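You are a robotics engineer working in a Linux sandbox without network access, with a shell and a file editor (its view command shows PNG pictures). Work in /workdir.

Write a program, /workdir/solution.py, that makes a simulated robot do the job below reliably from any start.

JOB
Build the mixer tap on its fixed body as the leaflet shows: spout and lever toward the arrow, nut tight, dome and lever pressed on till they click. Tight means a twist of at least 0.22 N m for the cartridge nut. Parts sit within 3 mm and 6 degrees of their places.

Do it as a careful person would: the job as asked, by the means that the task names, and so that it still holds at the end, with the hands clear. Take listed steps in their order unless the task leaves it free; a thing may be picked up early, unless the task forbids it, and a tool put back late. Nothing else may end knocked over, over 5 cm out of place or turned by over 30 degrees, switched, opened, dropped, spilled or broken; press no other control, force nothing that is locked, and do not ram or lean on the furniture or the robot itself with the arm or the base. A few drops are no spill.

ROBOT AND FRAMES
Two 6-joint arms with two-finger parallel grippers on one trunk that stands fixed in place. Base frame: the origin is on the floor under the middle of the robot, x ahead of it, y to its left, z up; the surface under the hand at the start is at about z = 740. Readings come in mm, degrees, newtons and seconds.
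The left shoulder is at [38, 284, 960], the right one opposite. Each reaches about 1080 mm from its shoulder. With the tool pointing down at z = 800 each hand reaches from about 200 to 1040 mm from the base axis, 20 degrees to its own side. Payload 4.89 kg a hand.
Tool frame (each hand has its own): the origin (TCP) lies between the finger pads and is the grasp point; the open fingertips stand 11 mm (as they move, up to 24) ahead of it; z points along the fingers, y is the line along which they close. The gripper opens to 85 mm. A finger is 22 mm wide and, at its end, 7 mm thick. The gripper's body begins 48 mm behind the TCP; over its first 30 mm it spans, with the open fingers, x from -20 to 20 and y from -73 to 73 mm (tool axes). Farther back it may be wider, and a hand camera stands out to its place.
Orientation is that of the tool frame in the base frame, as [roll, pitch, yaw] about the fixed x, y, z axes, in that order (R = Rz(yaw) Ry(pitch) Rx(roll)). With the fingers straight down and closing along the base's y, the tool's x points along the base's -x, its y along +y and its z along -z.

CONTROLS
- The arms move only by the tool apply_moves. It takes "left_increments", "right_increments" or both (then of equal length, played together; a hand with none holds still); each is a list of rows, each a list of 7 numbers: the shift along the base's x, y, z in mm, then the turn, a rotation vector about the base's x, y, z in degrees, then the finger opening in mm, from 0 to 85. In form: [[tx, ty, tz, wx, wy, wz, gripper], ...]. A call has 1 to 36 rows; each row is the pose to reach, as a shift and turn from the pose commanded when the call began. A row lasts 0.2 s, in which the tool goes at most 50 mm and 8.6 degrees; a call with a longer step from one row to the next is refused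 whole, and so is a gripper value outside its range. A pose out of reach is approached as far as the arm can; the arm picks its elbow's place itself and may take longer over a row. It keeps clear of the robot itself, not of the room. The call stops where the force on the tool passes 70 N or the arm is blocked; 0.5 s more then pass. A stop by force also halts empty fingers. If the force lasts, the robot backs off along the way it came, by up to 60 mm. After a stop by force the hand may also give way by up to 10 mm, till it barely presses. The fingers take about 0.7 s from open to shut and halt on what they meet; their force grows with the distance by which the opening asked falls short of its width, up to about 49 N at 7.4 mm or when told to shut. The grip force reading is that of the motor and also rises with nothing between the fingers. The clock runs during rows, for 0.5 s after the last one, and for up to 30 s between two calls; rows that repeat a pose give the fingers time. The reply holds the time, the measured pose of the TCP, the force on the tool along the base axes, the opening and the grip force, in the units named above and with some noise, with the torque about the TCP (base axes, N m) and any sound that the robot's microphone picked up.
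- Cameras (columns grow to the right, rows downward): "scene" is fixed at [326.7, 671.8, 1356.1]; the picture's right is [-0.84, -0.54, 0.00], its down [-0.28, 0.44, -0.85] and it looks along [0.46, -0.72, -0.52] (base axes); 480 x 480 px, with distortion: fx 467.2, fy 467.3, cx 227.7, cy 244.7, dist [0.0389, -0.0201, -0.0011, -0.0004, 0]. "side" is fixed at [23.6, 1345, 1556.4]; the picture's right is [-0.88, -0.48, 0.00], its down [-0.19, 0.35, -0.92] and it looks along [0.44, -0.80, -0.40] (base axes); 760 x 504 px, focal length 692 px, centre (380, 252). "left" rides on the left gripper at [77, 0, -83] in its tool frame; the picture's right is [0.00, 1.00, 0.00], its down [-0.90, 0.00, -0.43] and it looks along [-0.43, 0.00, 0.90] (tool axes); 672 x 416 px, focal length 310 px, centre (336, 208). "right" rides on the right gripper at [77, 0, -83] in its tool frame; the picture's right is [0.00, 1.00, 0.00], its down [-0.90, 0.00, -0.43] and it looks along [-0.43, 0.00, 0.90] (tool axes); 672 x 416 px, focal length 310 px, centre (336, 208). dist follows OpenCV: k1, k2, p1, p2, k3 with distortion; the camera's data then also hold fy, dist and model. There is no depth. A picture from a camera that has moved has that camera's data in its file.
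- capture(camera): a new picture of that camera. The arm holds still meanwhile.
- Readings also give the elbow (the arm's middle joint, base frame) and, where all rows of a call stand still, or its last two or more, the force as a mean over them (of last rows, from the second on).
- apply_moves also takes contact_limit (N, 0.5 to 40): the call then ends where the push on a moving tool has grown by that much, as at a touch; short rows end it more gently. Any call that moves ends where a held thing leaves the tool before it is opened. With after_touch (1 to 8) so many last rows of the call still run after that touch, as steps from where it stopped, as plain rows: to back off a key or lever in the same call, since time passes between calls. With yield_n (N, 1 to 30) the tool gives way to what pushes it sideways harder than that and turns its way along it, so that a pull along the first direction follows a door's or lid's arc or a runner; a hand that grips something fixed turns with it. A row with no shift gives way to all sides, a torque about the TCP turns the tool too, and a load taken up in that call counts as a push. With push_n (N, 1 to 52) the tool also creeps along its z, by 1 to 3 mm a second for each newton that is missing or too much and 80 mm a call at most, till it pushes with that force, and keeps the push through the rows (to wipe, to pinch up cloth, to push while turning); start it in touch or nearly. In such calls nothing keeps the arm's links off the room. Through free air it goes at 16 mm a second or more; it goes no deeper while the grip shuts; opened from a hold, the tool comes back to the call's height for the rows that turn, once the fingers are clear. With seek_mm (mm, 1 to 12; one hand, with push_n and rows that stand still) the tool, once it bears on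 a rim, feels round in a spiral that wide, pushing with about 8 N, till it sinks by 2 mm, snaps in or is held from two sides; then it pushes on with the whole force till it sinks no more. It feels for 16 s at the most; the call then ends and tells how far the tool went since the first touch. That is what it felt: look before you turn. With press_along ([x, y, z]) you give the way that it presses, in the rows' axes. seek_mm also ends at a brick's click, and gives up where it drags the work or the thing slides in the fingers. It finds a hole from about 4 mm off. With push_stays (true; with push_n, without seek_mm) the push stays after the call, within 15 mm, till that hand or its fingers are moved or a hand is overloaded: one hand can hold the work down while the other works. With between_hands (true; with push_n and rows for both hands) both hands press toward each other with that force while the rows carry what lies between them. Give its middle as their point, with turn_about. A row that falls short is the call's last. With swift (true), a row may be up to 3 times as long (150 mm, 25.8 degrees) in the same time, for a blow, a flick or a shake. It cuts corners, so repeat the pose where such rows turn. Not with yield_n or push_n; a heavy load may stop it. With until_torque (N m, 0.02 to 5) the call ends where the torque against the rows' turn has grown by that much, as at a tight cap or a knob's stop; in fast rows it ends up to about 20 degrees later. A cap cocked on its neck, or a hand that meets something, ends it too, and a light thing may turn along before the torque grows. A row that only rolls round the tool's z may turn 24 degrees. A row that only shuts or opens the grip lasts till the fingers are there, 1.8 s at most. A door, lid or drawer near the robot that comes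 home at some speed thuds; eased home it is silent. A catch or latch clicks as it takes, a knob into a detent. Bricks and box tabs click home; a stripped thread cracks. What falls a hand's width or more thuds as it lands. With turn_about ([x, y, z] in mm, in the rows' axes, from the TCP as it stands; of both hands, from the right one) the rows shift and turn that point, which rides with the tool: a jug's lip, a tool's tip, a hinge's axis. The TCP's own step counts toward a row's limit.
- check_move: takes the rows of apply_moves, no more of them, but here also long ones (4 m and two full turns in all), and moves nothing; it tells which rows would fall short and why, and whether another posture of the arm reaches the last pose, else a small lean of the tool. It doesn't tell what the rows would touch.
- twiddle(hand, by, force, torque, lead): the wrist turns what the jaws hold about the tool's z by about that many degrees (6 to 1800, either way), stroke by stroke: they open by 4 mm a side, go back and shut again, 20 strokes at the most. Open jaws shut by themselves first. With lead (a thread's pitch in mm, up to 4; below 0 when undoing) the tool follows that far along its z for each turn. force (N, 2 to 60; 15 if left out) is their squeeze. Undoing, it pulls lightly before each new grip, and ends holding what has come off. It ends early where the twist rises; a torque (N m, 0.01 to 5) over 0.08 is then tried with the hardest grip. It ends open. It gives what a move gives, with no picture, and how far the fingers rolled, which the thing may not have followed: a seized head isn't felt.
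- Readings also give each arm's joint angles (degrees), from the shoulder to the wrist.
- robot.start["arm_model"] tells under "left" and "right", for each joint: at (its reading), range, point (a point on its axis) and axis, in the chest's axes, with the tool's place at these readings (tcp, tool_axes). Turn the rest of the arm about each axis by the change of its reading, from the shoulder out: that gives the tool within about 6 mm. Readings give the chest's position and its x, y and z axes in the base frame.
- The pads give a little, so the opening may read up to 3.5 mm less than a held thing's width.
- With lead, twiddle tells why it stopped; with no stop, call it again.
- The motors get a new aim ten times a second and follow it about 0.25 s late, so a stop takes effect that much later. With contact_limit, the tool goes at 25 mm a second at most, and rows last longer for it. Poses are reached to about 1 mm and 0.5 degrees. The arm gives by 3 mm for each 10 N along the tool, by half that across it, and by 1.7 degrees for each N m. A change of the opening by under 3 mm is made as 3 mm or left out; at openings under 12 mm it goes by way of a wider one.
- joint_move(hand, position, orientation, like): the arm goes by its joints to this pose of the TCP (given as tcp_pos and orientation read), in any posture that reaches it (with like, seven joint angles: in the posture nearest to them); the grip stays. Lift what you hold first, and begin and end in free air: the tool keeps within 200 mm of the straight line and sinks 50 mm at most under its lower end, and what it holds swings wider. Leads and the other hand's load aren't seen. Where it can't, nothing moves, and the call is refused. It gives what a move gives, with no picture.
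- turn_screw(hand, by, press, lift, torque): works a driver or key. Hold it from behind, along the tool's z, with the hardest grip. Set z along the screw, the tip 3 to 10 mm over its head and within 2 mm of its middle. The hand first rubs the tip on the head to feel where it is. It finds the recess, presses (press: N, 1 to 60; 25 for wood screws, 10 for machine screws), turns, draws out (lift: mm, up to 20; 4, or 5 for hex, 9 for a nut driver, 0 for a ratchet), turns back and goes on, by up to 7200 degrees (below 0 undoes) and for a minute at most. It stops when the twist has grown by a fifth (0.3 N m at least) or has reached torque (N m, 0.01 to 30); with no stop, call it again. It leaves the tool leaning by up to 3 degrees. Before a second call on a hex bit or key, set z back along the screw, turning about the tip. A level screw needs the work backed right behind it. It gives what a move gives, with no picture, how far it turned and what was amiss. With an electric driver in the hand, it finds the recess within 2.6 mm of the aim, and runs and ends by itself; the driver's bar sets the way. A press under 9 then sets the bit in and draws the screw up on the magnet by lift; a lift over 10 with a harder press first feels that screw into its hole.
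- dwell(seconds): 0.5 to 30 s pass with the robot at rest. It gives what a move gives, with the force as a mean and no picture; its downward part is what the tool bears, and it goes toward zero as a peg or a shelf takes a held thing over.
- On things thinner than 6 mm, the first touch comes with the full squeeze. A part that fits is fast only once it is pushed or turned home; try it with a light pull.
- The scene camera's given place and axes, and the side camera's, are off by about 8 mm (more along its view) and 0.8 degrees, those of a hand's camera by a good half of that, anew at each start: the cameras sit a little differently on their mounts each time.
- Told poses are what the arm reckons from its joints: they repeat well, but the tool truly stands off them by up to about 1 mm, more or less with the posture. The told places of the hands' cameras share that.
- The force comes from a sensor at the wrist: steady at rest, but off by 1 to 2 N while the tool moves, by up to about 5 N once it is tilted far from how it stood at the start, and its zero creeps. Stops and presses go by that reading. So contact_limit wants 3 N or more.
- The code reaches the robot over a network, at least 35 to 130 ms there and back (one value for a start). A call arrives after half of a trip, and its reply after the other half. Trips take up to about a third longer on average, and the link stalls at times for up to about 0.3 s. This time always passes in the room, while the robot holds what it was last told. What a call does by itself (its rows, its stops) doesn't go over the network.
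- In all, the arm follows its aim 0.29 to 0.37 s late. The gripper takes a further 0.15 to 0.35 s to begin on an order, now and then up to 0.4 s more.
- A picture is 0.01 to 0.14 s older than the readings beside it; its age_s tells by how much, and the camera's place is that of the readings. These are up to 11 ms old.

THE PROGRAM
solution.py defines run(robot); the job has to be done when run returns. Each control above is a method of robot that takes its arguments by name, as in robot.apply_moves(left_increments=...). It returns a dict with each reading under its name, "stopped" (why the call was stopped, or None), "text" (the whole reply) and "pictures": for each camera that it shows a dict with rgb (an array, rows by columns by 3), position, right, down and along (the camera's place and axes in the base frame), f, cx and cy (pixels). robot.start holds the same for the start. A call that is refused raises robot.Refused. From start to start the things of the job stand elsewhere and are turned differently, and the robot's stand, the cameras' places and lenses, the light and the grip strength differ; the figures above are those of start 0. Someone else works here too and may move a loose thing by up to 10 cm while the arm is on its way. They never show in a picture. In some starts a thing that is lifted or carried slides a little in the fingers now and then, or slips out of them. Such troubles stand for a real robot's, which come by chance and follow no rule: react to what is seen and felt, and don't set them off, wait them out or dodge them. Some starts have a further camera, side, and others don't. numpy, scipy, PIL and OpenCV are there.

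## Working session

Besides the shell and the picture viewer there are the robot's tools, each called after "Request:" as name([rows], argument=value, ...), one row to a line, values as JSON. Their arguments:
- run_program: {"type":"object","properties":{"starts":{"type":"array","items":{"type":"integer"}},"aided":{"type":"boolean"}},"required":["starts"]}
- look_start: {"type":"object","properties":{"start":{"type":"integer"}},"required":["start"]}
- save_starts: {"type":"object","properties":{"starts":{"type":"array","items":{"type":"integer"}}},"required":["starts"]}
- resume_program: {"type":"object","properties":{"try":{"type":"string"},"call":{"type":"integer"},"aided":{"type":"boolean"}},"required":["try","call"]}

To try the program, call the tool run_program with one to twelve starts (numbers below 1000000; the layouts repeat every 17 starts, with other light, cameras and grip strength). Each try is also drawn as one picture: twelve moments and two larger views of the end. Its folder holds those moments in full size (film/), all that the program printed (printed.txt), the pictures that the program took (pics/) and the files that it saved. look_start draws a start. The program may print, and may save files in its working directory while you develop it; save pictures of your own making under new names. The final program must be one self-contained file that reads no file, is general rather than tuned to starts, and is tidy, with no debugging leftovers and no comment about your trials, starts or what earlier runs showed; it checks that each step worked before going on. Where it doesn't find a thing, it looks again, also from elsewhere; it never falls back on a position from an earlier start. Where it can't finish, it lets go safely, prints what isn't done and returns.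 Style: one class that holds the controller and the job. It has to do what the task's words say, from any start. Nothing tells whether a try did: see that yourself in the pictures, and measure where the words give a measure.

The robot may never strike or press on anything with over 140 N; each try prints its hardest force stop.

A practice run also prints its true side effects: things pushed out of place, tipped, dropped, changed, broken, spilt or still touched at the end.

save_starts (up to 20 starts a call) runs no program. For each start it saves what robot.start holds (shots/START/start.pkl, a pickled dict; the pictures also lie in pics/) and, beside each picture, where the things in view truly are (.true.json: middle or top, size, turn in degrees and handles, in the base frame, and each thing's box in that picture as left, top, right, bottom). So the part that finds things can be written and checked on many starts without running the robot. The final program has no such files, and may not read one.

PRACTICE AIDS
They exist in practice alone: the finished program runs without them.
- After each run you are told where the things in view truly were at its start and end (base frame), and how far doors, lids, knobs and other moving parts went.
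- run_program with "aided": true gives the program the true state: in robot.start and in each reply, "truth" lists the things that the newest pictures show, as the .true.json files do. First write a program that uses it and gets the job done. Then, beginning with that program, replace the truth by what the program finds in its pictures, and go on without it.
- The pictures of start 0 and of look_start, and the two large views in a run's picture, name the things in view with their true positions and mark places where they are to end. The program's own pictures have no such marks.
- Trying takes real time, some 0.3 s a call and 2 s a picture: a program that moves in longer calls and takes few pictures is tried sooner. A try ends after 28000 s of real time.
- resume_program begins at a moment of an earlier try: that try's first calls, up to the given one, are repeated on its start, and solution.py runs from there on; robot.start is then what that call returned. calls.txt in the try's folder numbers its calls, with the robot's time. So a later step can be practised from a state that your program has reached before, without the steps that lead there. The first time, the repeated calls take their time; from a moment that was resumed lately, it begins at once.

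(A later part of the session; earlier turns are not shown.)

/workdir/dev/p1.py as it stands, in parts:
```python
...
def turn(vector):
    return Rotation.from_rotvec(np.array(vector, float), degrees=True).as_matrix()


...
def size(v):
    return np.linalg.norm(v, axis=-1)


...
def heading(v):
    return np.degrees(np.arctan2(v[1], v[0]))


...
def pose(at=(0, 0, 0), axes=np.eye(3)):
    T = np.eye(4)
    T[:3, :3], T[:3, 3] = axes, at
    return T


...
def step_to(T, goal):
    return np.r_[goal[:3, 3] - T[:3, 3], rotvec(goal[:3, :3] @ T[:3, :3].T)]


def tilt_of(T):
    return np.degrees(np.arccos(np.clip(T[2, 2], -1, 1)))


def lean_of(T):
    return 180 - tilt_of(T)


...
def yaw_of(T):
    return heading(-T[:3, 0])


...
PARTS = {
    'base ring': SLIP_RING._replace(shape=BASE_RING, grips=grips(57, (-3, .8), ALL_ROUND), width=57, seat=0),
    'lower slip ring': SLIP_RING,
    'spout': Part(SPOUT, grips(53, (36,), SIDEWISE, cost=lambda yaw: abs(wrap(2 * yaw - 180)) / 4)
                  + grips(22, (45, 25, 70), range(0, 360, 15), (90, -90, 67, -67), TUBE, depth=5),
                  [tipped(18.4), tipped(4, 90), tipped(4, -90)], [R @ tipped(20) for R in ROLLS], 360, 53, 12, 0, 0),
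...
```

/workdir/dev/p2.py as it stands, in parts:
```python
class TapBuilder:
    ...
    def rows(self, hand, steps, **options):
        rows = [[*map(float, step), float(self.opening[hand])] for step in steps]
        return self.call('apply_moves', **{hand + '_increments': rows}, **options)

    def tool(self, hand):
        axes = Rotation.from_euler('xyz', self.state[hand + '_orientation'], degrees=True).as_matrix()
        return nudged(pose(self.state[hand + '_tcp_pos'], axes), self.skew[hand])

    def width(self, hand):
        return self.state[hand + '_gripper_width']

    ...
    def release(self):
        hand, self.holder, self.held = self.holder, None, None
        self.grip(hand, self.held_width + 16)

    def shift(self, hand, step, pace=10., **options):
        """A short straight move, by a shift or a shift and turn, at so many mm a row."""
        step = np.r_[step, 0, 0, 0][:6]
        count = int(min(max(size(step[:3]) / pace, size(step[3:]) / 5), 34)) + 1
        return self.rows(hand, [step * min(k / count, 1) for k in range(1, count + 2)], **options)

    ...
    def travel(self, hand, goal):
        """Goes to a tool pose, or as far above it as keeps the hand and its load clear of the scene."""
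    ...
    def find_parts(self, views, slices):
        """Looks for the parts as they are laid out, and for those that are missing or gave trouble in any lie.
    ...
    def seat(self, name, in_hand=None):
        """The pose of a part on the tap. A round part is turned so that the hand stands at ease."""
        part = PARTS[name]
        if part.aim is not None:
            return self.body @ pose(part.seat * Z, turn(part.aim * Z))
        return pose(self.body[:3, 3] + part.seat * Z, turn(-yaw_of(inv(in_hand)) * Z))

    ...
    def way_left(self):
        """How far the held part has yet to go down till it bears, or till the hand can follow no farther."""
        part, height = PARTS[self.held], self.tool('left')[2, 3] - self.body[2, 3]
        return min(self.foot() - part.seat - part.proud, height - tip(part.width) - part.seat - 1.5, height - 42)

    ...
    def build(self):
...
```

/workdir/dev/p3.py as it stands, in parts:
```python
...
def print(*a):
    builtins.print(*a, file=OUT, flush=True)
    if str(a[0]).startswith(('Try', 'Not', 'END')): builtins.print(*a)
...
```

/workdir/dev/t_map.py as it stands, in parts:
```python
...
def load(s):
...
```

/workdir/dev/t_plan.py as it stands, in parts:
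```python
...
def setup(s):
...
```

```bash
cd /workdir/dev && cat > t_parts.py <<'E'
from t_plan import *
import t_map
def P(T): return f"({T[0,3]:.0f},{T[1,3]:.0f},{T[2,3]:.0f}|t{tilt_of(T):.0f} y{heading(T[:3,0]):.0f})"
_ff=find_fallen
import t_plan
def ff(views,slices,part,*a):
    print('   fallen search', [n for n in PARTS if PARTS[n] is part]); return _ff(views,slices,part,*a)
t_plan.find_fallen=ff
for s in map(int,sys.argv[1:]):
    b=setup(s); true=b.loose; b.loose={}; del b.fixtures['rest']
    views,truth=t_map.load(s); t0=time.time(); slices=functools.cache(functools.partial(level_slice,views))
    b.find_parts(views,slices); o=[]
    for n in PARTS:
        if n not in b.loose: o.append(n+' MISSING'); continue
        d=min([step_to(true[m],b.loose[n]) for m in PARTS if PARTS[m].shape is PARTS[n].shape],key=lambda d:size(d[:3]))
        o.append(f"{n[:3]} {size(d[:3]):.1f}"+(f"/{size(d[3:]):.0f}" if n in('spout','lever') else ''))
    print(s,*o,f'{time.time()-t0:.0f}s',flush=True)
E
(OMP_NUM_THREADS=1 python t_parts.py 0 1 2 3 4 5 6 7 8 > /tmp/o1 2>&1 &  OMP_NUM_THREADS=1 python t_parts.py 9 10 11 12 13 14 15 16 > /tmp/o2 2>&1; wait); cat /tmp/o1 /tmp/o2
```

```text
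0 bas 1.1 low 0.4 spo 0.8/0 upp 0.2 car 0.5 nut 0.5 dom 1.1 lev 0.6/0 53s
1 bas 0.8 low 1.3 spo 2.1/1 upp 1.8 car 0.3 nut 1.0 dom 0.3 lev 0.5/0 52s
2 bas 1.0 low 1.3 spo 1.5/1 upp 1.3 car 1.6 nut 1.5 dom 0.9 lev 1.3/0 54s
3 bas 1.2 low 0.9 spo 2.0/1 upp 0.9 car 1.2 nut 1.2 dom 1.8 lev 1.5/0 57s
4 bas 0.9 low 0.4 spo 0.9/1 upp 1.1 car 0.3 nut 0.4 dom 0.4 lev 0.9/0 54s
5 bas 1.3 low 0.7 spo 0.9/0 upp 0.7 car 0.2 nut 1.0 dom 0.5 lev 0.9/0 51s
6 bas 0.2 low 1.5 spo 1.3/1 upp 1.1 car 0.4 nut 1.6 dom 1.0 lev 1.0/0 52s
7 bas 1.1 low 0.5 spo 2.2/1 upp 0.5 car 0.9 nut 1.4 dom 0.8 lev 1.1/0 50s
8 bas 1.0 low 0.8 spo 2.0/1 upp 0.1 car 0.6 nut 0.7 dom 1.3 lev 1.5/0 47s
9 bas 0.2 low 0.7 spo 1.6/1 upp 0.8 car 0.9 nut 0.9 dom 0.8 lev 0.8/0 52s
10 bas 0.3 low 1.0 spo 5.1/2 upp 0.3 car 1.5 nut 0.4 dom 0.4 lev 3.7/0 48s
11 bas 1.0 low 1.1 spo 1.3/1 upp 1.3 car 0.9 nut 1.9 dom 1.2 lev 1.4/1 53s
12 bas 0.3 low 1.1 spo 1.4/2 upp 1.3 car 0.9 nut 0.9 dom 0.3 lev 1.1/0 56s
13 bas 0.3 low 1.0 spo 2.8/1 upp 0.5 car 1.2 nut 0.9 dom 1.5 lev 1.0/0 53s
14 bas 0.3 low 0.4 spo 2.2/1 upp 0.4 car 0.4 nut 2.5 dom 0.7 lev 2.0/0 50s
15 bas 1.1 low 0.7 spo 2.5/0 upp 1.7 car 1.5 nut 1.7 dom 0.9 lev 0.9/0 52s
16 bas 0.3 low 0.7 spo 1.5/0 upp 0.6 car 1.1 nut 0.8 dom 0.8 lev 1.5/0 52s
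```

```bash
cd /workdir/dev && cat > p3.py <<'E'


# ---- development only ----
import pickle, time, sys, traceback
np.set_printoptions(suppress=True, linewidth=220, precision=2)
import builtins
OUT = open('log.txt', 'w')
def print(*a):
    builtins.print(*a, file=OUT, flush=True)
    if str(a[0]).startswith(('Trouble', 'Not', 'END', 'The tap', 'TORT', 'Traceback')): builtins.print(*a)
LOG = []; CUR = {'n': 0, 'b': None}
def P(T): return f"({T[0,3]:.1f},{T[1,3]:.1f},{T[2,3]:.1f}|t{tilt_of(T):.1f} y{heading(T[:3,0]):.1f})"
def PT(T): return f"({T[0,3]:.1f},{T[1,3]:.1f},{T[2,3]:.1f}|l{lean_of(T):.1f} y{yaw_of(T):.1f})"
_fit = fit
def fit(views, shape, T, slack, reaches=(6, 4, 2.5, 1.5, 1.5), others=()):
    R, q = _fit(views, shape, T, slack, reaches, others)
    f = sys._getframe(1)
    while f.f_code.co_name in ('<listcomp>', 'best_fit'): f = f.f_back
    who = f.f_code.co_name
    if who not in ('candidates', 'find_body'):
        LOG.append(dict(who=who, views=[{k: v[k] for k in ('T', 'tool', 'f', 'centre', 'fingers', 'n', 'wood')} for v in views], shape=shape, T0=T, T=R, q=q, slack=slack, others=others, held=CUR['b'].held))
        CUR['fits'] = CUR.get('fits', []) + [(q, who, [v['n'] for v in views], step_to(T, R), R)]
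    return R, q
def flush():
    F = CUR.pop('fits', [])
    if F:
        q, who, n, d, R = max(F, key=lambda f: f[0])
        if who == 'measure_hold': print(f'   hold x{len(F)} pic{n} stiff q{F[0][0]:.2f} d{F[0][3]} best q{q:.2f} d{d} -> {PT(CUR["b"].in_hand)}')
        else: print(f'   {who} x{len(F)} pic{n} q{q:.2f} d{d} -> {P(R)}')
_le = lug_evidence
def lug_evidence(*a):
    c = _le(*a); print(f'   lug {c:.2f}'); return c
_ff, _fu = find_fallen, find_upright
def find_fallen(*a):
    c = _ff(*a); print('   fallen', [n for n in PARTS if PARTS[n] is a[2]], *[f'{m:.2f}{P(T)}' for m, T in c[:3]]); return c
def find_upright(*a):
    c = _fu(*a)
    if CUR['b'].troubles or c[0][0] < .45: print('   upright', [n for n in PARTS if PARTS[n] is a[2]], *[f'{m:.2f}{P(T)}' for m, T in c[:3]])
    return c
class Dev(TapBuilder):
    def look(self, hand):
        v = super().look(hand); CUR['n'] += 1; v['n'] = CUR['n']; return v
    def developed(self, hand, view, margin=5):
        return dict(super().developed(hand, view, margin), wood=self.wood[hand])
    def call(self, control, **a):
        hand = a.get('hand') or ('left' if 'left_increments' in a else 'right')
        try: return super().call(control, **a)
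        except RuntimeError:
            print('   SLIP at', self.state[hand + '_tcp_pos']); raise
        finally:
            CUR['calls'] = CUR.get('calls', 0) + 1
            s = self.state; opt = {k: v for k, v in a.items() if not k.endswith('increments')}
            if s['stopped'] or s.get('heard') or 'push_n' in opt or control != 'apply_moves':
                print(f"   [{CUR['calls'] + CUR['n']}] {hand} {opt} {s[hand+'_tcp_pos']} F{s[hand+'_force']} w{self.width(hand)} {s.get('heard') or ''} {s.get('fingers rolled','')} {(s['stopped'] or '')[:75]}")
    def force(self, hand):
        f = super().force(hand); print('   force', f, 'z', self.state[hand + '_tcp_pos'][2]); return f
    def present(self, name, miss):
        if TORTURE.get(name):
            kind, *arg = TORTURE[name].pop(0); print('TORTURE', name, kind, arg)
            if kind == 'drop':   # x, y, height of the foot, turn of the part
                T = pose((arg[0], arg[1], 740 + arg[2]), turn(arg[3]) @ self.seat(name, self.in_hand)[:3, :3])
                self.travel('left', T @ inv(self.in_hand))
            else:
                Dev0(self, name, miss)
                self.shift('left', (0, 0, arg[0], 0, 0, 0), 5, contact_limit=4)
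                if arg[1]: self.shift('left', (0, 0, 0, 0, 0, arg[1]))
            self.release(); self.rows('left', np.zeros((5, 6)))
            raise RuntimeError('tortured')
        return Dev0(self, name, miss)
def wrapped(name):
    f = getattr(TapBuilder, name)
    def g(self, *a, **k):
        if name in ('take', 'put_down', 'present', 'map_table', 'press_on', 'swing', 'tighten', 'lies_on_tap'): print(f"{name} {a[:1]} [{CUR.get('calls', 0) + CUR['n']}] t={self.state['time_s']:.0f} cpu={time.process_time():.0f}")
        try: r = f(self, *a, **k)
        finally: flush()
        if name == 'plan_grip': print(f'   plan {r.hand} c{r.cost:.0f} w{r.width} {PT(r.tool)} direct={r.direct}')
        if name == 'lower': print(f'   lower {r} left {self.way_left():.1f} at {P(self.tool("left") @ self.in_hand)}')
        if name == 'take': print(f'   shut w{self.width(self.holder)} f{self.state[self.holder + "_grasp_force"]} F{self.state[self.holder + "_force"]}')
        if name == 'put_down': print('   down', PT(self.tool('left')), PT(self.tool('right')), *[f'{k}{P(T)}' for k, T in list(self.loose.items())[-1:]])
        if name == 'find_on_tap': print(f'   ON TAP {a[0]} dz {r[0][2,3] - self.built[a[0]][2,3]:.1f} yaw {step_to(self.built[a[0]], r[0])[5]:.1f}')
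        if name == 'map_table': print('   body', P(self.body), *[f'{k}{P(T)}' for k, T in self.loose.items()], list(self.built))
        return r
    return g
for _n in ('take', 'put_down', 'map_table', 'press_on', 'plan_grip', 'lower', 'find_on_tap', 'measure_hold', 'measure_tap', 'track', 'swing', 'tighten', 'lies_on_tap'): setattr(Dev, _n, wrapped(_n))
Dev0 = wrapped('present')
def run(robot):
    CUR['b'] = b = Dev(robot)
    try: b.build()
    except Exception: print(traceback.format_exc())
    finally:
        print(f"END t={b.state['time_s']:.0f} cpu={time.process_time():.0f} pics={CUR['n']} troubles={b.troubles}")
        pickle.dump(dict(log=LOG, mount=b.mount, wood=b.wood), open('log.pkl', 'wb'))
E
echo "TORTURE = {}" > p4.py
cat > mk.sh <<'E'
cd /workdir/dev; if [ "$1" = final ]; then cat p1.py p1b.py p2.py > ../solution.py; else cat p1.py p1b.py p2.py p3.py p4.py > ../solution.py; fi; python -m py_compile ../solution.py && wc -l ../solution.py
E
sh mk.sh; python -m pyflakes ../solution.py 2>&1 | head
```

```text
1365 ../solution.py
python3.13: No module named pyflakes
```

Request:
run_program(starts=[60,64])

```text
start 60: the program ran to its end; ended at 609 s after 240 calls; force stops 0; side effects: none; picture: runs/022_start60/film.png
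truly, at the start (base frame, mm): base ring middle [651.0, 9.0, 765.0], turned -82.0 degrees; slip ring middle [662.0, -75.0, 763.0], turned -82.0 degrees; slip ring middle [674.0, -160.0, 763.0], turned -82.0 degrees; swivel spout middle [618.0, 168.0, 768.0], turned 105.0 degrees; tap cartridge middle [754.0, 346.0, 775.0], turned 109.0 degrees; cartridge nut middle [731.0, -299.0, 748.0], turned -39.0 degrees; dome cover middle [779.0, -78.0, 754.0], turned -50.0 degrees; tap lever middle [900.0, 355.0, 759.0], turned -71.0 degrees; spout peg middle [760.0, 500.0, 775.0], turned -90.0 degrees; ring rest middle [662.0, -75.0, 750.0], turned -82.0 degrees
truly, at the end (base frame, mm): base ring middle [725.0, 170.0, 782.0], turned -19.0 degrees; slip ring middle [725.0, 169.0, 788.0], turned -3.0 degrees; slip ring middle [725.0, 170.0, 842.0], turned 1.0 degrees; swivel spout middle [723.0, 250.0, 835.0], turned -89.0 degrees; tap cartridge middle [775.0, 404.0, 756.0], turned 166.0 degrees; cartridge nut middle [731.0, -299.0, 748.0], turned -39.0 degrees; dome cover middle [779.0, -78.0, 754.0], turned -50.0 degrees; tap lever middle [900.0, 355.0, 759.0], turned -71.0 degrees; spout peg middle [760.0, 500.0, 775.0], turned -90.0 degrees
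Trouble with the cartridge: the cartridge left the fingers.
Trouble with the cartridge: no hand has room.
Trouble with the cartridge: no hand has room.
Trouble with the cartridge: no hand has room.
Trouble with the cartridge: no hand has room.
Trouble with the cartridge: no hand has room.
Trouble with the cartridge: no hand has room.
Not done: cartridge, nut, dome, lever.
END t=609 cpu=216 pics=71 troubles=7

start 64: the program ran to its end; ended at 782 s after 337 calls; force stops 0; side effects: none; picture: runs/022_start64/film.png
truly, at the start (base frame, mm): base ring middle [581.0, 105.0, 765.0], turned -69.0 degrees; slip ring middle [611.0, 26.0, 763.0], turned -69.0 degrees; slip ring middle [641.0, -53.0, 763.0], turned -69.0 degrees; swivel spout middle [847.0, 575.0, 804.0], turned 163.0 degrees; tap cartridge middle [824.0, 55.0, 775.0], turned 145.0 degrees; cartridge nut middle [831.0, 232.0, 748.0], turned -7.0 degrees; dome cover middle [853.0, -80.0, 754.0], turned 89.0 degrees; tap lever middle [801.0, 400.0, 759.0], turned 113.0 degrees; ring rest middle [611.0, 26.0, 750.0], turned -69.0 degrees
truly, at the end (base frame, mm): base ring middle [725.0, 220.0, 782.0], turned -11.0 degrees; slip ring middle [725.0, 220.0, 788.0], turned -10.0 degrees; slip ring middle [725.0, 220.0, 842.0], turned -9.0 degrees; swivel spout middle [725.0, 300.0, 836.0], turned -90.0 degrees; tap cartridge middle [724.0, 220.0, 857.0], turned -90.0 degrees; cartridge nut middle [725.0, 220.0, 856.0], turned -161.0 degrees; dome cover middle [725.0, 220.0, 859.0], turned 75.0 degrees; tap lever middle [725.0, 264.0, 894.0], turned -90.0 degrees; spout peg middle [822.0, 583.0, 775.0], turned -107.0 degrees
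The tap is built.
END t=782 cpu=108 pics=78 troubles=0
```

```bash
cd /workdir/runs; sed -n '/take (.spout/,$p' 022_start60/log.txt | cut -c1-260
```

```text
take ('spout',) [92] t=216 cpu=73
   plan left c23 w53 (600.0,237.1,801.8|l18.9 y-165.2) direct=True
   track x1 pic[30] q0.66 d[-0.08  0.32  0.18 -0.06 -0.09  0.36] -> (595.6,255.1,748.6|t18.8 y-74.8)
   plan left c23 w53 (600.0,237.5,802.0|l18.8 y-164.9) direct=True
   track x1 pic[31] q0.69 d[ 0.93 -0.28  1.   -0.32  0.06  0.17] -> (596.5,254.9,749.6|t18.5 y-74.6)
   shut w52.8 f41.0 F[-1.7, 3.1, -0.8]
present ('spout',) [103] t=238 cpu=75
   hold x28 pic[32] stiff q0.34 d[ 1.63 -0.26  0.1  -0.    0.    0.9 ] best q0.66 d[-0.4  -0.9   0.07 -0.   -0.01 -0.59] -> (-0.1,-0.9,61.0|l0.0 y-90.6)
   measure_tap x1 pic[32] q0.64 d[-0.28  0.18 -0.   -0.   -0.   -0.  ] -> (725.5,168.8,778.0|t0.0 y90.1)
   hold x2 pic[33] stiff q0.70 d[ 0.04 -0.01 -0.03  0.   -0.   -0.06] best q0.70 d[ 0.04 -0.01 -0.03  0.   -0.   -0.06] -> (-0.0,-0.9,61.0|l0.0 y-90.7)
   measure_tap x1 pic[32, 33] q0.64 d[ 0.01 -0.05 -0.   -0.   -0.   -0.  ] -> (725.5,168.8,778.0|t0.0 y90.1)
   force [-0.4  0.8 -3.2] z 933.8
   [116] left {'contact_limit': 5} [724.4, 169.7, 852.8] F[0.0, 1.0, -1.3] w52.8   stopped in row 2 (left hand): the force on the tool changed by as much as w
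   force [-1.3  0.6  4. ] z 852.7
   hold x2 pic[34] stiff q0.67 d[ 0.04  0.07 -0.07 -0.    0.   -0.01] best q0.67 d[ 0.04  0.07 -0.07 -0.    0.   -0.01] -> (-0.0,-0.8,60.9|l0.0 y-90.7)
   lower True left 1.2 at (725.1,168.7,791.2|t0.5 y89.9)
   find_on_tap x1 pic[35] q0.58 d[ 0.   -0.    0.    0.    0.    0.29] -> (725.5,168.8,790.0|t0.0 y90.4)
   ON TAP spout dz 0.0 yaw 0.3
   find_on_tap x3 pic[36] q0.54 d[ 0.   -0.    0.    0.    0.    0.12] -> (725.5,168.8,790.0|t0.0 y90.2)
   ON TAP spout dz 0.0 yaw 0.1
   plan left c2 w53 (673.7,-159.3,778.4|l0.0 y-80.0) direct=True
take ('upper slip ring',) [128] t=289 cpu=84
   plan left c2 w53 (673.7,-159.3,778.4|l0.0 y-80.0) direct=True
   track x1 pic[37] q0.68 d[ 0.27 -1.18  0.   -0.   -0.   -0.  ] -> (673.9,-160.5,761.0|t0.0 y-0.0)
   plan left c2 w53 (673.9,-160.5,778.4|l0.0 y-80.0) direct=True
   track x1 pic[38] q0.69 d[ 0.41  0.28  0.01 -0.   -0.   -0.01] -> (674.3,-160.2,761.0|t0.0 y-0.0)
   shut w53.1 f26.3 F[-1.7, 0.1, 2.7]
present ('upper slip ring',) [137] t=310 cpu=86
   hold x2 pic[39] stiff q0.72 d[ 0.13 -0.55 -0.04  0.   -0.    0.  ] best q0.74 d[ 0.17 -0.56  0.06 -0.   -0.57 -0.01] -> (0.2,-0.5,17.8|l0.0 y-80.0)
   measure_tap x1 pic[39] q0.68 d[ 0.25 -0.25  0.   -0.   -0.   -0.  ] -> (725.7,168.5,778.0|t0.0 y90.1)
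   hold x2 pic[40] stiff q0.70 d[-0.11  0.08  0.12  0.    0.   -0.  ] best q0.70 d[-0.09  0.08  0.07  0.    0.16 -0.01] -> (0.1,-0.5,18.0|l0.0 y-80.0)
   measure_tap x1 pic[39, 40] q0.64 d[ 0.1  -0.03  0.   -0.   -0.   -0.  ] -> (725.8,168.5,778.0|t0.0 y90.1)
   force [-0.7  1.8 -0.2] z 890.8
   hold x2 pic[41] stiff q0.70 d[ 0.43  0.14 -0.06  0.    0.   -0.  ] best q0.70 d[ 0.5   0.13 -0.07  0.    0.3  -0.01] -> (0.5,-0.3,17.9|l0.0 y-80.0)
   lower True left 0.0 at (725.3,168.7,844.0|t0.4 y79.9)
   find_on_tap x2 pic[42] q0.76 d[-0.    0.   -0.07 -0.    0.   -0.01] -> (725.8,168.5,839.9|t0.0 y80.0)
   ON TAP upper slip ring dz -0.1 yaw -0.0
   find_on_tap x3 pic[43] q0.56 d[-0.   -0.    0.    0.    0.    0.36] -> (725.8,168.5,790.0|t0.0 y90.6)
   ON TAP spout dz 0.0 yaw 0.4
   plan left c167 w36 (764.4,351.0,777.5|l48.0 y29.2) direct=False
take ('cartridge',) [156] t=341 cpu=91
   plan left c167 w36 (764.4,351.0,777.5|l48.0 y29.2) direct=False
   track x6 pic[44] q0.84 d[-0.19 -0.13 -0.   -0.   -0.   -0.81] -> (752.8,344.5,740.0|t0.0 y-161.6)
   plan left c167 w36 (764.3,350.7,777.5|l48.0 y28.4) direct=False
   plan left c167 w36 (764.3,350.7,777.5|l48.0 y28.4) direct=False
   track x1 pic[45] q0.87 d[ 0.84 -0.24 -0.   -0.    0.    0.76] -> (753.6,344.3,740.0|t0.0 y-160.9)
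   shut w34.5 f43.2 F[-2.4, 1.7, 1.2]
put_down () [166] t=370 cpu=99
   SLIP at [763.5, 350.8, 872.1]
   [167] left {} [763.5, 350.8, 872.1] F[-3.2, 0.9, 0.4] w25.5   stopped in row 10 (left hand): the held thing left the tool; the commanded 
Trouble with the cartridge: the cartridge left the fingers.
map_table () [168] t=374 cpu=99
   upright ['lever'] 0.59(915.3,311.8,740.0|t0.0 y109.4) 0.18(908.7,331.2,740.0|t0.0 y106.1) 0.18(860.9,-135.3,740.0|t0.0 y91.1)
   upright ['dome'] 0.72(778.5,-78.1,740.0|t0.0 y0.0) 0.16(884.8,-56.9,758.0|t0.0 y0.0) 0.14(912.0,319.1,740.0|t0.0 y0.0)
   upright ['nut'] 1.17(730.2,-298.5,740.0|t0.0 y19.9) 0.10(714.5,-286.9,740.0|t0.0 y27.0) 0.09(917.0,312.3,740.0|t0.0 y27.4)
   upright ['cartridge'] 0.14(765.7,388.0,740.0|t0.0 y179.6) 0.14(880.9,-16.2,740.0|t0.0 y178.9) 0.13(892.7,-56.0,778.0|t0.0 y172.5)
   fallen ['cartridge'] 0.69(762.6,370.8,756.7|t89.9 y165.6) 0.25(763.7,372.5,754.8|t75.8 y170.3) 0.18(740.1,392.5,767.8|t103.4 y94.7)
   body (725.8,168.5,778.0|t0.0 y90.1) nut(730.2,-298.5,740.0|t0.0 y19.9) dome(778.5,-78.1,740.0|t0.0 y0.0) lever(915.3,311.8,740.0|t0.0 y109.4) cartridge(762.6,370.8,756.7|t89.9 y165.6) ['base ring', 'lower slip ring', 'spout', 'upper slip ring']
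   plan left c161 w36 (772.4,407.0,769.8|l41.9 y77.2) direct=False
take ('cartridge',) [211] t=468 cpu=155
   plan left c161 w36 (772.4,407.0,769.8|l41.9 y77.2) direct=False
   track x6 pic[63] q0.81 d[ 0.63 -0.31 -0.03 -0.06  0.01 -0.22] -> (763.2,370.5,756.7|t89.9 y165.3)
   plan left c161 w36 (773.1,406.7,769.8|l42.0 y76.9) direct=False
   plan left c161 w36 (773.1,406.7,769.8|l42.0 y76.9) direct=False
   track x1 pic[64] q0.76 d[ 0.01  0.4  -0.04  0.02 -0.01  0.06] -> (763.3,370.8,756.6|t89.9 y165.4)
   shut w34.8 f43.0 F[-1.2, 0.2, 1.9]
put_down () [221] t=523 cpu=157
   hold x2 pic[65] stiff q0.72 d[-0.37 -0.43  0.26 -0.    0.    0.  ] best q0.72 d[-0.37 -0.43  0.26 -0.    0.    0.  ] -> (18.9,-0.4,35.2|l48.0 y-68.9)
Trouble with the cartridge: no hand has room.
put_down () [224] t=527 cpu=165
   hold x2 pic[66] stiff q0.74 d[-0.17 -0.01  0.15 -0.    0.    0.  ] best q0.74 d[-0.17 -0.01  0.15 -0.    0.    0.  ] -> (18.7,-0.4,35.4|l48.0 y-68.9)
Trouble with the cartridge: no hand has room.
put_down () [226] t=537 cpu=173
   hold x2 pic[67] stiff q0.75 d[-0.1   0.01  0.07 -0.    0.    0.  ] best q0.75 d[-0.1   0.01  0.07 -0.    0.    0.  ] -> (18.6,-0.4,35.5|l48.0 y-68.9)
Trouble with the cartridge: no hand has room.
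put_down () [228] t=547 cpu=180
   hold x2 pic[68] stiff q0.75 d[-0.05 -0.    0.04 -0.    0.    0.  ] best q0.75 d[-0.05 -0.    0.04 -0.    0.    0.  ] -> (18.6,-0.4,35.5|l48.0 y-68.9)
Trouble with the cartridge: no hand has room.
put_down () [230] t=556 cpu=188
   hold x2 pic[69] stiff q0.76 d[-0.05  0.01  0.02 -0.    0.    0.  ] best q0.76 d[-0.05  0.01  0.02 -0.    0.    0.  ] -> (18.5,-0.4,35.5|l48.0 y-68.9)
Trouble with the cartridge: no hand has room.
put_down () [232] t=565 cpu=196
   hold x2 pic[70] stiff q0.76 d[-0.01 -0.    0.01 -0.    0.    0.  ] best q0.76 d[-0.01 -0.    0.01 -0.    0.    0.  ] -> (18.5,-0.4,35.5|l48.0 y-68.9)
Trouble with the cartridge: no hand has room.
put_down () [234] t=575 cpu=206
   hold x2 pic[71] stiff q0.75 d[-0.04 -0.01  0.02 -0.    0.    0.  ] best q0.75 d[-0.04 -0.01  0.02 -0.    0.    0.  ] -> (18.5,-0.4,35.5|l48.0 y-68.9)
   [237] left {'contact_limit': 5} [772.4, 408.1, 770.8] F[-0.5, 0.4, 3.4] w34.8   stopped in row 7 (left hand): the force on the tool changed by as much as w
Not done: cartridge, nut, dome, lever.
END t=609 cpu=216 pics=71 troubles=7
```

```bash
cd /workdir/runs && cat 022_start64/log.txt | cut -c1-200
```

```text
map_table () [0] t=0 cpu=1
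   body (724.7,220.9,778.0|t0.0 y90.2) upper slip ring(640.5,-53.2,761.0|t0.0 y0.0) lower slip ring(610.3,26.6,761.0|t0.0 y-0.0) base ring(580.2,106.5,761.0|t0.0 y-0.0) nut(830.2,233.5,740.0|t0.0 y22.
   plan left c2 w57 (580.2,106.5,777.6|l0.0 y-60.0) direct=True
take ('base ring',) [40] t=85 cpu=65
   plan left c2 w57 (580.2,106.5,777.6|l0.0 y-60.0) direct=True
   track x1 pic[18] q0.59 d[ 0.24 -0.34  0.   -0.   -0.   -0.  ] -> (580.4,106.1,761.0|t0.0 y-0.0)
   plan left c2 w57 (580.4,106.1,777.6|l0.0 y-60.0) direct=True
   track x1 pic[19] q0.48 d[-0.33  0.09 -0.    0.    0.   -0.01] -> (580.1,106.2,761.0|t0.0 y-0.0)
   shut w57.9 f28.5 F[0.2, -1.0, 0.2]
present ('base ring',) [49] t=132 cpu=66
   hold x2 pic[20] stiff q0.58 d[ 0.52 -0.07 -0.52 -0.   -0.    0.  ] best q0.64 d[ 0.13 -0.11 -0.15 -0.   -1.41 -0.07] -> (0.7,-0.1,16.5|l0.0 y-60.0)
   measure_tap x1 pic[20] q0.60 d[-0.06 -0.09 -0.    0.   -0.   -0.  ] -> (724.6,220.8,778.0|t0.0 y90.2)
   hold x2 pic[21] stiff q0.66 d[ 0.19 -0.14 -0.52 -0.   -0.    0.  ] best q0.69 d[ 0.08 -0.04 -0.15  0.   -1.06  0.05] -> (0.9,-0.2,16.0|l0.0 y-60.0)
   measure_tap x1 pic[20, 21] q0.59 d[ 0.01 -0.05 -0.   -0.   -0.   -0.  ] -> (724.6,220.7,778.0|t0.0 y90.2)
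   force [-0.4  0.2 -0.7] z 890.0
   hold x2 pic[22] stiff q0.66 d[ 0.15 -0.06  0.02 -0.   -0.   -0.  ] best q0.69 d[ 0.51  0.04 -0.01 -0.    1.29  0.08] -> (1.0,-0.3,16.0|l0.0 y-60.0)
   lower True left -0.3 at (723.9,220.5,803.7|t0.1 y59.8)
   find_on_tap x2 pic[23] q0.64 d[-0.   -0.   -4.81 -0.    0.   -0.01] -> (724.6,220.7,778.2|t0.0 y60.0)
   ON TAP base ring dz 0.2 yaw -0.0
   plan left c2 w53 (610.3,26.6,778.4|l0.0 y-60.0) direct=True
take ('lower slip ring',) [66] t=160 cpu=69
   plan left c2 w53 (610.3,26.6,778.4|l0.0 y-60.0) direct=True
   track x1 pic[24] q0.56 d[ 0.02  0.2   0.   -0.   -0.   -0.  ] -> (610.4,26.8,761.0|t0.0 y-0.0)
   plan left c2 w53 (610.4,26.8,778.4|l0.0 y-60.0) direct=True
   track x1 pic[25] q0.58 d[-0.02 -0.11  0.   -0.   -0.   -0.01] -> (610.3,26.7,761.0|t0.0 y-0.0)
   shut w54.0 f28.3 F[-0.3, 0.1, -0.2]
present ('lower slip ring',) [75] t=178 cpu=70
   hold x2 pic[26] stiff q0.68 d[-0.14  0.04  0.09 -0.    0.    0.  ] best q0.68 d[-0.13  0.04  0.07 -0.    0.05  0.  ] -> (0.1,0.0,17.4|l0.0 y-60.0)
   measure_tap x1 pic[26] q0.67 d[-0.11  0.12  0.    0.    0.    0.  ] -> (724.5,220.9,778.0|t0.0 y90.2)
   hold x2 pic[27] stiff q0.66 d[-0.06  0.    0.04  0.    0.   -0.  ] best q0.67 d[-0.05  0.    0.01 -0.    0.09 -0.  ] -> (0.1,0.0,17.4|l0.0 y-60.0)
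   measure_tap x1 pic[26, 27] q0.62 d[ 0.01 -0.01  0.    0.    0.   -0.  ] -> (724.5,220.8,778.0|t0.0 y90.2)
   force [-0.2  0.5 -1.1] z 890.3
   hold x2 pic[28] stiff q0.65 d[ 0.64 -0.32 -0.01 -0.    0.    0.  ] best q0.67 d[ 0.98 -0.24 -0.01  0.    1.5  -0.06] -> (0.7,-0.3,17.4|l0.0 y-60.0)
   lower True left 0.7 at (723.6,220.6,803.3|t0.4 y60.3)
   find_on_tap x2 pic[29] q0.68 d[-0.   0.  -5.5 -0.   0.  -0. ] -> (724.5,220.8,785.5|t0.0 y60.0)
   ON TAP lower slip ring dz -0.5 yaw -0.0
   plan left c5 w53 (770.6,599.0,815.4|l2.1 y-106.7) direct=True
take ('spout',) [92] t=207 cpu=72
   plan left c5 w53 (770.6,599.0,815.4|l2.1 y-106.7) direct=True
   track x1 pic[30] q0.52 d[ 0.96  0.18  0.15  0.03 -0.24 -0.02] -> (769.5,599.1,759.2|t1.9 y-16.7)
   plan left c5 w53 (771.4,599.1,815.5|l1.9 y-106.7) direct=True
   track x1 pic[31] q0.49 d[ 0.07  0.9   0.5   0.07 -0.23  0.1 ] -> (769.6,600.0,759.7|t1.7 y-16.6)
   shut w52.8 f43.7 F[0.5, 0.0, 0.2]
present ('spout',) [101] t=224 cpu=74
   hold x2 pic[32] stiff q0.57 d[-0.17 -0.09 -0.52 -0.    0.   -0.32] best q0.57 d[-0.17 -0.09 -0.52 -0.    0.   -0.32] -> (0.7,-0.1,56.2|l0.0 y-90.3)
   measure_tap x1 pic[32] q0.60 d[-0.22  0.04 -0.   -0.    0.   -0.  ] -> (724.3,220.9,778.0|t0.0 y90.2)
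   hold x2 pic[33] stiff q0.61 d[ 0.19  0.1  -0.3  -0.    0.    0.04] best q0.61 d[ 0.28  0.11 -0.3  -0.    0.22 -0.02] -> (0.9,0.0,55.9|l0.0 y-90.3)
   measure_tap x1 pic[32, 33] q0.58 d[ 0.01  0.02 -0.   -0.   -0.   -0.  ] -> (724.3,220.9,778.0|t0.0 y90.2)
   force [-0.1  0.  -3.9] z 929.4
   [114] left {'contact_limit': 5} [724.8, 219.6, 847.6] F[-0.2, 0.3, -2.9] w52.8   stopped in row 2 (left hand): the force on the tool changed by as much as w
   force [-1.8  0.5  4.4] z 847.4
   hold x2 pic[34] stiff q0.60 d[-0.01  0.03 -0.08 -0.   -0.   -0.01] best q0.60 d[-0.01  0.03 -0.08 -0.   -0.   -0.01] -> (0.9,0.0,55.8|l0.0 y-90.3)
   lower True left 1.4 at (723.5,220.7,791.4|t0.3 y90.2)
   find_on_tap x1 pic[35] q0.50 d[ 0.   -0.    0.   -0.    0.    0.94] -> (724.3,220.9,790.0|t0.0 y91.1)
   ON TAP spout dz 0.0 yaw 0.9
   find_on_tap x3 pic[36] q0.50 d[ 0.    0.    0.   -0.    0.    0.95] -> (724.3,220.9,790.0|t0.0 y91.1)
   ON TAP spout dz 0.0 yaw 0.9
   plan left c2 w53 (640.5,-53.2,778.4|l0.0 y-70.0) direct=True
take ('upper slip ring',) [126] t=265 cpu=77
   plan left c2 w53 (640.5,-53.2,778.4|l0.0 y-70.0) direct=True
   track x1 pic[37] q0.57 d[-0.17  0.57  0.   -0.   -0.   -0.  ] -> (640.4,-52.6,761.0|t0.0 y0.0)
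   plan left c2 w53 (640.4,-52.6,778.4|l0.0 y-60.0) direct=True
   track x1 pic[38] q0.58 d[ 0.14  0.05  0.   -0.   -0.   -0.01] -> (640.5,-52.6,761.0|t0.0 y-0.0)
   shut w54.0 f28.1 F[-0.2, -0.1, -0.3]
present ('upper slip ring',) [135] t=284 cpu=79
   hold x2 pic[39] stiff q0.65 d[ 0.02  0.03 -0.1  -0.   -0.   -0.  ] best q0.65 d[ 0.14  0.02 -0.07  0.   -0.48  0.  ] -> (-0.3,0.0,17.4|l0.0 y-60.0)
   measure_tap x1 pic[39] q0.63 d[ 0.01  0.08  0.   -0.   -0.   -0.  ] -> (724.4,221.0,778.0|t0.0 y90.2)
   hold x2 pic[40] stiff q0.64 d[-0.   -0.   -0.07 -0.   -0.    0.  ] best q0.64 d[-0.   -0.   -0.07 -0.   -0.    0.  ] -> (-0.3,0.0,17.3|l0.0 y-60.0)
   measure_tap x1 pic[39, 40] q0.56 d[-0.   -0.03  0.   -0.   -0.   -0.  ] -> (724.3,221.0,778.0|t0.0 y90.2)
   force [-0.1  0.4 -1.1] z 890.9
   hold x2 pic[41] stiff q0.64 d[ 0.65  0.19 -0.17  0.   -0.   -0.  ] best q0.64 d[ 0.65  0.19 -0.17  0.   -0.   -0.  ] -> (0.3,0.2,17.2|l0.0 y-60.0)
   lower True left -0.3 at (724.1,221.2,844.5|t0.4 y59.8)
   find_on_tap x2 pic[42] q0.71 d[-0.    0.    0.33 -0.    0.   -0.  ] -> (724.3,221.0,840.3|t0.0 y60.0)
   ON TAP upper slip ring dz 0.3 yaw -0.0
   find_on_tap x3 pic[43] q0.53 d[-0.   -0.    0.    0.   -0.    0.13] -> (724.3,221.0,790.0|t0.0 y91.3)
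   ON TAP spout dz 0.0 yaw 0.1
   plan left c1 w9 (822.7,53.9,817.8|l0.0 y-35.2) direct=True
take ('cartridge',) [154] t=313 cpu=82
   plan left c1 w9 (822.7,53.9,817.8|l0.0 y-35.2) direct=True
   track x6 pic[44] q0.73 d[-0.45  0.7  -0.   -0.   -0.   -0.29] -> (822.3,54.6,740.0|t0.0 y-125.5)
   plan left c1 w9 (822.3,54.6,817.8|l0.0 y-35.5) direct=True
   track x1 pic[45, 46, 47, 48] q0.67 d[ 0.17 -0.17 -0.   -0.01  0.    0.31] -> (822.4,54.5,740.0|t0.0 y-125.2)
   lug -0.19
   lug -0.26
   lug 0.44
   lug -0.17
   plan left c1 w9 (822.4,54.5,817.8|l0.0 y-35.2) direct=True
   track x1 pic[49] q0.74 d[ 0.16  0.03  0.    0.   -0.    0.63] -> (822.6,54.5,740.0|t0.0 y55.4)
   shut w8.7 f48.4 F[-0.3, 0.5, -0.5]
present ('cartridge',) [171] t=352 cpu=85
   hold x2 pic[50] stiff q0.72 d[-0.4   0.13  0.02 -0.   -0.   -0.  ] best q0.81 d[-0.52  0.14  0.04 -0.   -0.91 -0.  ] -> (-0.7,0.1,78.1|l0.9 y-90.0)
   measure_tap x1 pic[50] q0.65 d[ 0.58 -0.47 -0.    0.   -0.   -0.  ] -> (724.9,220.5,778.0|t0.0 y90.2)
   hold x2 pic[51] stiff q0.72 d[ 0.4  -0.05  0.03 -0.    0.   -0.  ] best q0.79 d[ 0.5  -0.05  0.02 -0.    0.62 -0.  ] -> (-0.3,0.1,78.2|l0.9 y-90.0)
   measure_tap x1 pic[50, 51] q0.59 d[-0.16  0.03  0.   -0.    0.    0.  ] -> (724.8,220.5,778.0|t0.0 y90.2)
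   force [-0.3  0.9 -0.9] z 950.5
   hold x2 pic[52] stiff q0.68 d[ 0.03 -0.14  0.   -0.    0.    0.  ] best q0.68 d[ 0.03 -0.14  0.   -0.    0.    0.  ] -> (-0.3,-0.0,78.2|l0.9 y-90.0)
   lower True left 1.0 at (724.4,220.5,842.0|t0.2 y-179.7)
   [182] left {'push_n': 16} [725.7, 220.3, 906.3] F[-2.6, 0.5, 10.7] w8.7   
   [183] left {'push_n': 16} [725.5, 220.1, 900.7] F[-4.6, 1.6, 16.2] w8.7   
   [184] left {'push_n': 16} [725.5, 220.0, 900.7] F[-4.6, 1.5, 16.1] w8.7   
   [185] left {'push_n': 25} [725.4, 219.8, 900.6] F[-6.2, 1.4, 24.4] w8.7   
   [186] left {'push_n': 34} [725.3, 219.7, 900.4] F[-8.2, 2.3, 32.8] w8.7   
   force [-8.   2.5 32.8] z 900.4
   find_on_tap x2 pic[53] q0.75 d[-0.    0.    0.12 -0.   -0.    0.12] -> (724.8,220.5,822.1|t0.0 y-179.7)
   ON TAP cartridge dz 0.1 yaw 0.1
   find_on_tap x3 pic[54] q0.57 d[-0.   -0.   -0.    0.   -0.    0.18] -> (724.8,220.5,790.0|t0.0 y91.4)
   ON TAP spout dz -0.0 yaw 0.2
   plan left c4 w49 (830.2,233.5,763.6|l0.0 y157.1) direct=True
take ('nut',) [196] t=399 cpu=88
   plan left c4 w49 (830.2,233.5,763.6|l0.0 y157.1) direct=True
   track x6 pic[55] q0.68 d[-0.17 -0.26  0.    0.    0.    0.67] -> (830.0,233.3,740.0|t0.0 y52.8)
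   plan left c4 w49 (830.0,233.3,763.6|l0.0 y157.8) direct=True
   track x1 pic[56] q0.59 d[-0.32 -0.07  0.    0.    0.    0.59] -> (829.7,233.2,740.0|t0.0 y53.4)
   shut w49.2 f43.2 F[-0.1, 0.8, -0.7]
present ('nut',) [207] t=422 cpu=90
   hold x2 pic[57] stiff q0.63 d[ 0.91  0.12 -0.38 -0.   -0.    0.23] best q0.65 d[ 0.61  0.05 -0.18 -0.   -1.01  0.33] -> (0.9,0.1,23.0|l0.0 y105.2)
   measure_tap x1 pic[57] q0.63 d[-0.36  0.28  0.   -0.    0.    0.  ] -> (724.4,220.8,778.0|t0.0 y90.2)
   hold x2 pic[58] stiff q0.67 d[ 0.21 -0.08 -0.33 -0.   -0.    0.11] best q0.68 d[-0.02 -0.1  -0.13 -0.   -0.71  0.11] -> (1.1,0.0,22.7|l0.0 y105.3)
   measure_tap x1 pic[57, 58] q0.64 d[ 0.02 -0.02  0.   -0.   -0.    0.  ] -> (724.4,220.8,778.0|t0.0 y90.2)
   force [ 0.3  0.7 -0.9] z 925.3
   hold x2 pic[59] stiff q0.70 d[ 0.35 -0.02 -0.16 -0.   -0.   -0.16] best q0.70 d[ 0.35 -0.02 -0.16 -0.   -0.   -0.16] -> (1.4,0.0,22.6|l0.0 y105.2)
   lower True left 0.6 at (723.9,220.8,854.6|t0.1 y-105.0)
tighten () [218] t=445 cpu=92
   [219] left {'push_n': 6} [725.5, 219.9, 877.8] F[-2.0, -0.2, 5.5] w49.2   
   [220] left {'hand': 'left', 'by': 900, 'force': 20, 'torque': 0.35, 'lead': 1.5} [725.4, 219.7, 875.0] F[-0.3, 0.6, -1.1] w73.2  900.0 
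   [221] left {'hand': 'left', 'by': 900, 'force': 20, 'torque': 0.35, 'lead': 1.5} [725.4, 219.6, 873.3] F[0.2, 0.4, -0.6] w72.9  522.0 the twist at the wrist rose to the torque asked for
   find_on_tap x2 pic[60] q0.74 d[-0.    0.   -4.79  0.   -0.    3.8 ] -> (724.4,220.8,848.2|t0.0 y-101.4)
   ON TAP nut dz 0.2 yaw 3.8
   find_on_tap x3 pic[61] q0.55 d[-0.    0.    0.    0.   -0.   -0.14] -> (724.4,220.8,790.0|t0.0 y91.3)
   ON TAP spout dz 0.0 yaw -0.1
   plan right c70 w56 (853.9,-79.7,762.8|l0.0 y-15.0) direct=False
take ('dome',) [229] t=572 cpu=93
   plan right c70 w56 (853.9,-79.7,762.8|l0.0 y-15.0) direct=False
   track x1 pic[62] q0.68 d[ 0.18 -0.78  0.   -0.    0.    0.  ] -> (854.1,-80.5,740.0|t0.0 y0.0)
   plan right c70 w56 (854.1,-80.5,762.8|l0.0 y-15.0) direct=False
   track x1 pic[63] q0.46 d[ 0.6  -0.22  0.   -0.   -0.   -0.  ] -> (854.7,-80.7,740.0|t0.0 y0.0)
   shut w56.1 f39.7 F[0.4, -0.4, 1.0]
put_down () [242] t=600 cpu=95
   hold x2 pic[64] stiff q0.69 d[ 1.22 -0.04 -0.82 -0.   -0.    0.  ] best q0.69 d[ 1.22 -0.04 -0.82 -0.   -0.    0.  ] -> (1.2,-0.0,21.6|l0.0 y-15.0)
   [248] right {'contact_limit': 4} [541.2, -179.7, 763.0] F[0.4, -1.0, 0.3] w56.1   stopped in row 9 (right hand): the force on the tool changed by as much as 
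   down (480.2,480.1,1030.1|l0.1 y0.4) (541.4,-180.2,797.9|l0.4 y-15.0) dome(540.0,-180.0,740.0|t0.0 y0.0)
take ('dome',) [250] t=618 cpu=97
   plan left c0 w56 (540.0,-180.0,762.8|l0.0 y15.0) direct=True
   track x1 pic[65] q0.57 d[ 0.29  1.27  0.   -0.    0.   -0.  ] -> (540.3,-178.7,740.0|t0.0 y-0.0)
   plan left c0 w56 (540.3,-178.7,762.8|l0.0 y15.0) direct=True
   track x1 pic[66] q0.40 d[ 0.42  0.25  0.01 -0.   -0.   -0.  ] -> (540.7,-178.5,740.0|t0.0 y-0.0)
   shut w55.5 f39.5 F[-0.2, -0.1, 0.0]
present ('dome',) [263] t=647 cpu=99
   hold x2 pic[67] stiff q0.55 d[ 0.84  0.04 -0.78 -0.   -0.    0.  ] best q0.57 d[ 0.52  0.02 -0.7  -0.   -0.44 -0.  ] -> (1.4,0.0,22.0|l0.0 y15.0)
   measure_tap x1 pic[67] q0.64 d[-0.11  0.15  0.   -0.    0.   -0.  ] -> (724.3,220.9,778.0|t0.0 y90.2)
   hold x2 pic[68] stiff q0.71 d[ 0.36  0.01 -0.48  0.   -0.    0.  ] best q0.73 d[ 0.18 -0.01 -0.43  0.01 -0.29  0.1 ] -> (1.8,0.0,21.5|l0.0 y15.0)
   measure_tap x1 pic[67, 68] q0.62 d[-0.01  0.01  0.   -0.    0.    0.  ] -> (724.3,220.9,778.0|t0.0 y90.2)
   force [ 0.5  0.2 -0.9] z 907.6
   [274] left {'contact_limit': 5} [726.5, 220.1, 869.2] F[-0.2, 0.6, -0.3] w55.5   stopped in row 3 (left hand): the force on the tool changed by as much as w
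   force [-0.2  0.1  6. ] z 869.0
   hold x2 pic[69] stiff q0.66 d[ 0.1  -0.03 -0.23 -0.   -0.   -0.  ] best q0.66 d[ 0.1  -0.03 -0.23 -0.   -0.   -0.  ] -> (1.9,0.0,21.2|l0.0 y15.0)
   lower True left 1.2 at (724.5,221.1,847.2|t0.1 y-14.9)
press_on ('dome',) [278] t=676 cpu=101
   [285] left {'contact_limit': 4} [724.3, 220.0, 897.5] F[0.1, 0.2, 0.8] w30.3   stopped in row 9 (left hand): the force on the tool changed by as much as w
   [286] left {'push_n': 15} [724.2, 219.7, 896.2] F[-3.0, 1.0, 13.0] w30.3 snap  
   find_on_tap x2 pic[70] q0.60 d[ 0.   -0.    1.59 -0.    0.    0.  ] -> (724.3,220.9,846.6|t0.0 y-15.0)
   ON TAP dome dz 1.6 yaw 0.0
   find_on_tap x3 pic[71] q0.50 d[ 0.   -0.    0.    0.    0.   -0.44] -> (724.3,220.9,790.0|t0.0 y90.9)
   ON TAP spout dz 0.0 yaw -0.4
   plan left c7 w43.6 (783.2,441.9,765.0|l0.0 y-86.6) direct=True
take ('lever',) [293] t=700 cpu=103
   plan left c7 w43.6 (783.2,441.9,765.0|l0.0 y-86.6) direct=True
   track x1 pic[72] q0.61 d[-0.28 -0.22  0.    0.    0.   -0.12] -> (782.9,441.7,740.0|t0.0 y-66.7)
   plan left c7 w43.6 (782.9,441.7,765.0|l0.0 y-86.7) direct=True
   track x1 pic[73] q0.53 d[ 0.1  -0.35  0.   -0.   -0.    0.78] -> (783.0,441.3,740.0|t0.0 y-65.9)
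   shut w44.1 f46.3 F[0.2, 0.7, -0.2]
present ('lever',) [303] t=720 cpu=104
   hold x2 pic[74] stiff q0.63 d[ 0.15 -0.02 -0.09 -0.   -0.   -0.22] best q0.63 d[ 0.15 -0.02 -0.09 -0.   -0.   -0.22] -> (0.1,-0.0,24.6|l0.0 y-20.2)
   measure_tap x1 pic[74] q0.52 d[ 0.85 -0.23  0.    0.   -0.    0.  ] -> (725.2,220.7,778.0|t0.0 y90.2)
   hold x2 pic[75] stiff q0.55 d[ 0.1   0.06 -0.09 -0.    0.    1.35] best q0.57 d[ 0.23  0.07 -0.07 -0.    1.17  1.41] -> (0.2,0.0,24.5|l0.0 y-18.9)
   measure_tap x1 pic[74, 75] q0.50 d[-0.13  0.07  0.   -0.    0.    0.  ] -> (725.0,220.8,778.0|t0.0 y90.2)
   force [ 0.4  0.2 -1. ] z 928.5
   hold x2 pic[76] stiff q0.55 d[-0.   -0.01 -0.04  0.    0.    0.04] best q0.56 d[ 0.05 -0.02 -0.04  0.    0.31  0.04] -> (0.2,0.0,24.4|l0.0 y-18.8)
   lower True left 1.2 at (725.3,220.7,876.7|t0.3 y89.9)
press_on ('lever',) [319] t=749 cpu=106
   [326] left {'contact_limit': 4} [726.5, 220.2, 925.4] F[0.1, 0.5, 0.1] w14.4   stopped in row 7 (left hand): the force on the tool changed by as much as w
   [327] left {'push_n': 15} [726.6, 220.1, 925.1] F[1.4, 0.5, 13.8] w14.4   
   [328] left {'push_n': 24} [726.4, 219.8, 924.0] F[-0.7, 0.7, 23.9] w14.4 snap  
   find_on_tap x2 pic[77] q0.44 d[ 0.   -0.    0.89  0.    0.    2.06] -> (725.0,220.8,875.4|t0.0 y92.2)
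   ON TAP lever dz 0.9 yaw 2.1
   find_on_tap x3 pic[78] q0.50 d[-0.    0.    0.    0.   -0.    0.45] -> (725.0,220.8,790.0|t0.0 y91.3)
   ON TAP spout dz 0.0 yaw 0.4
The tap is built.
END t=782 cpu=108 pics=78 troubles=0
```

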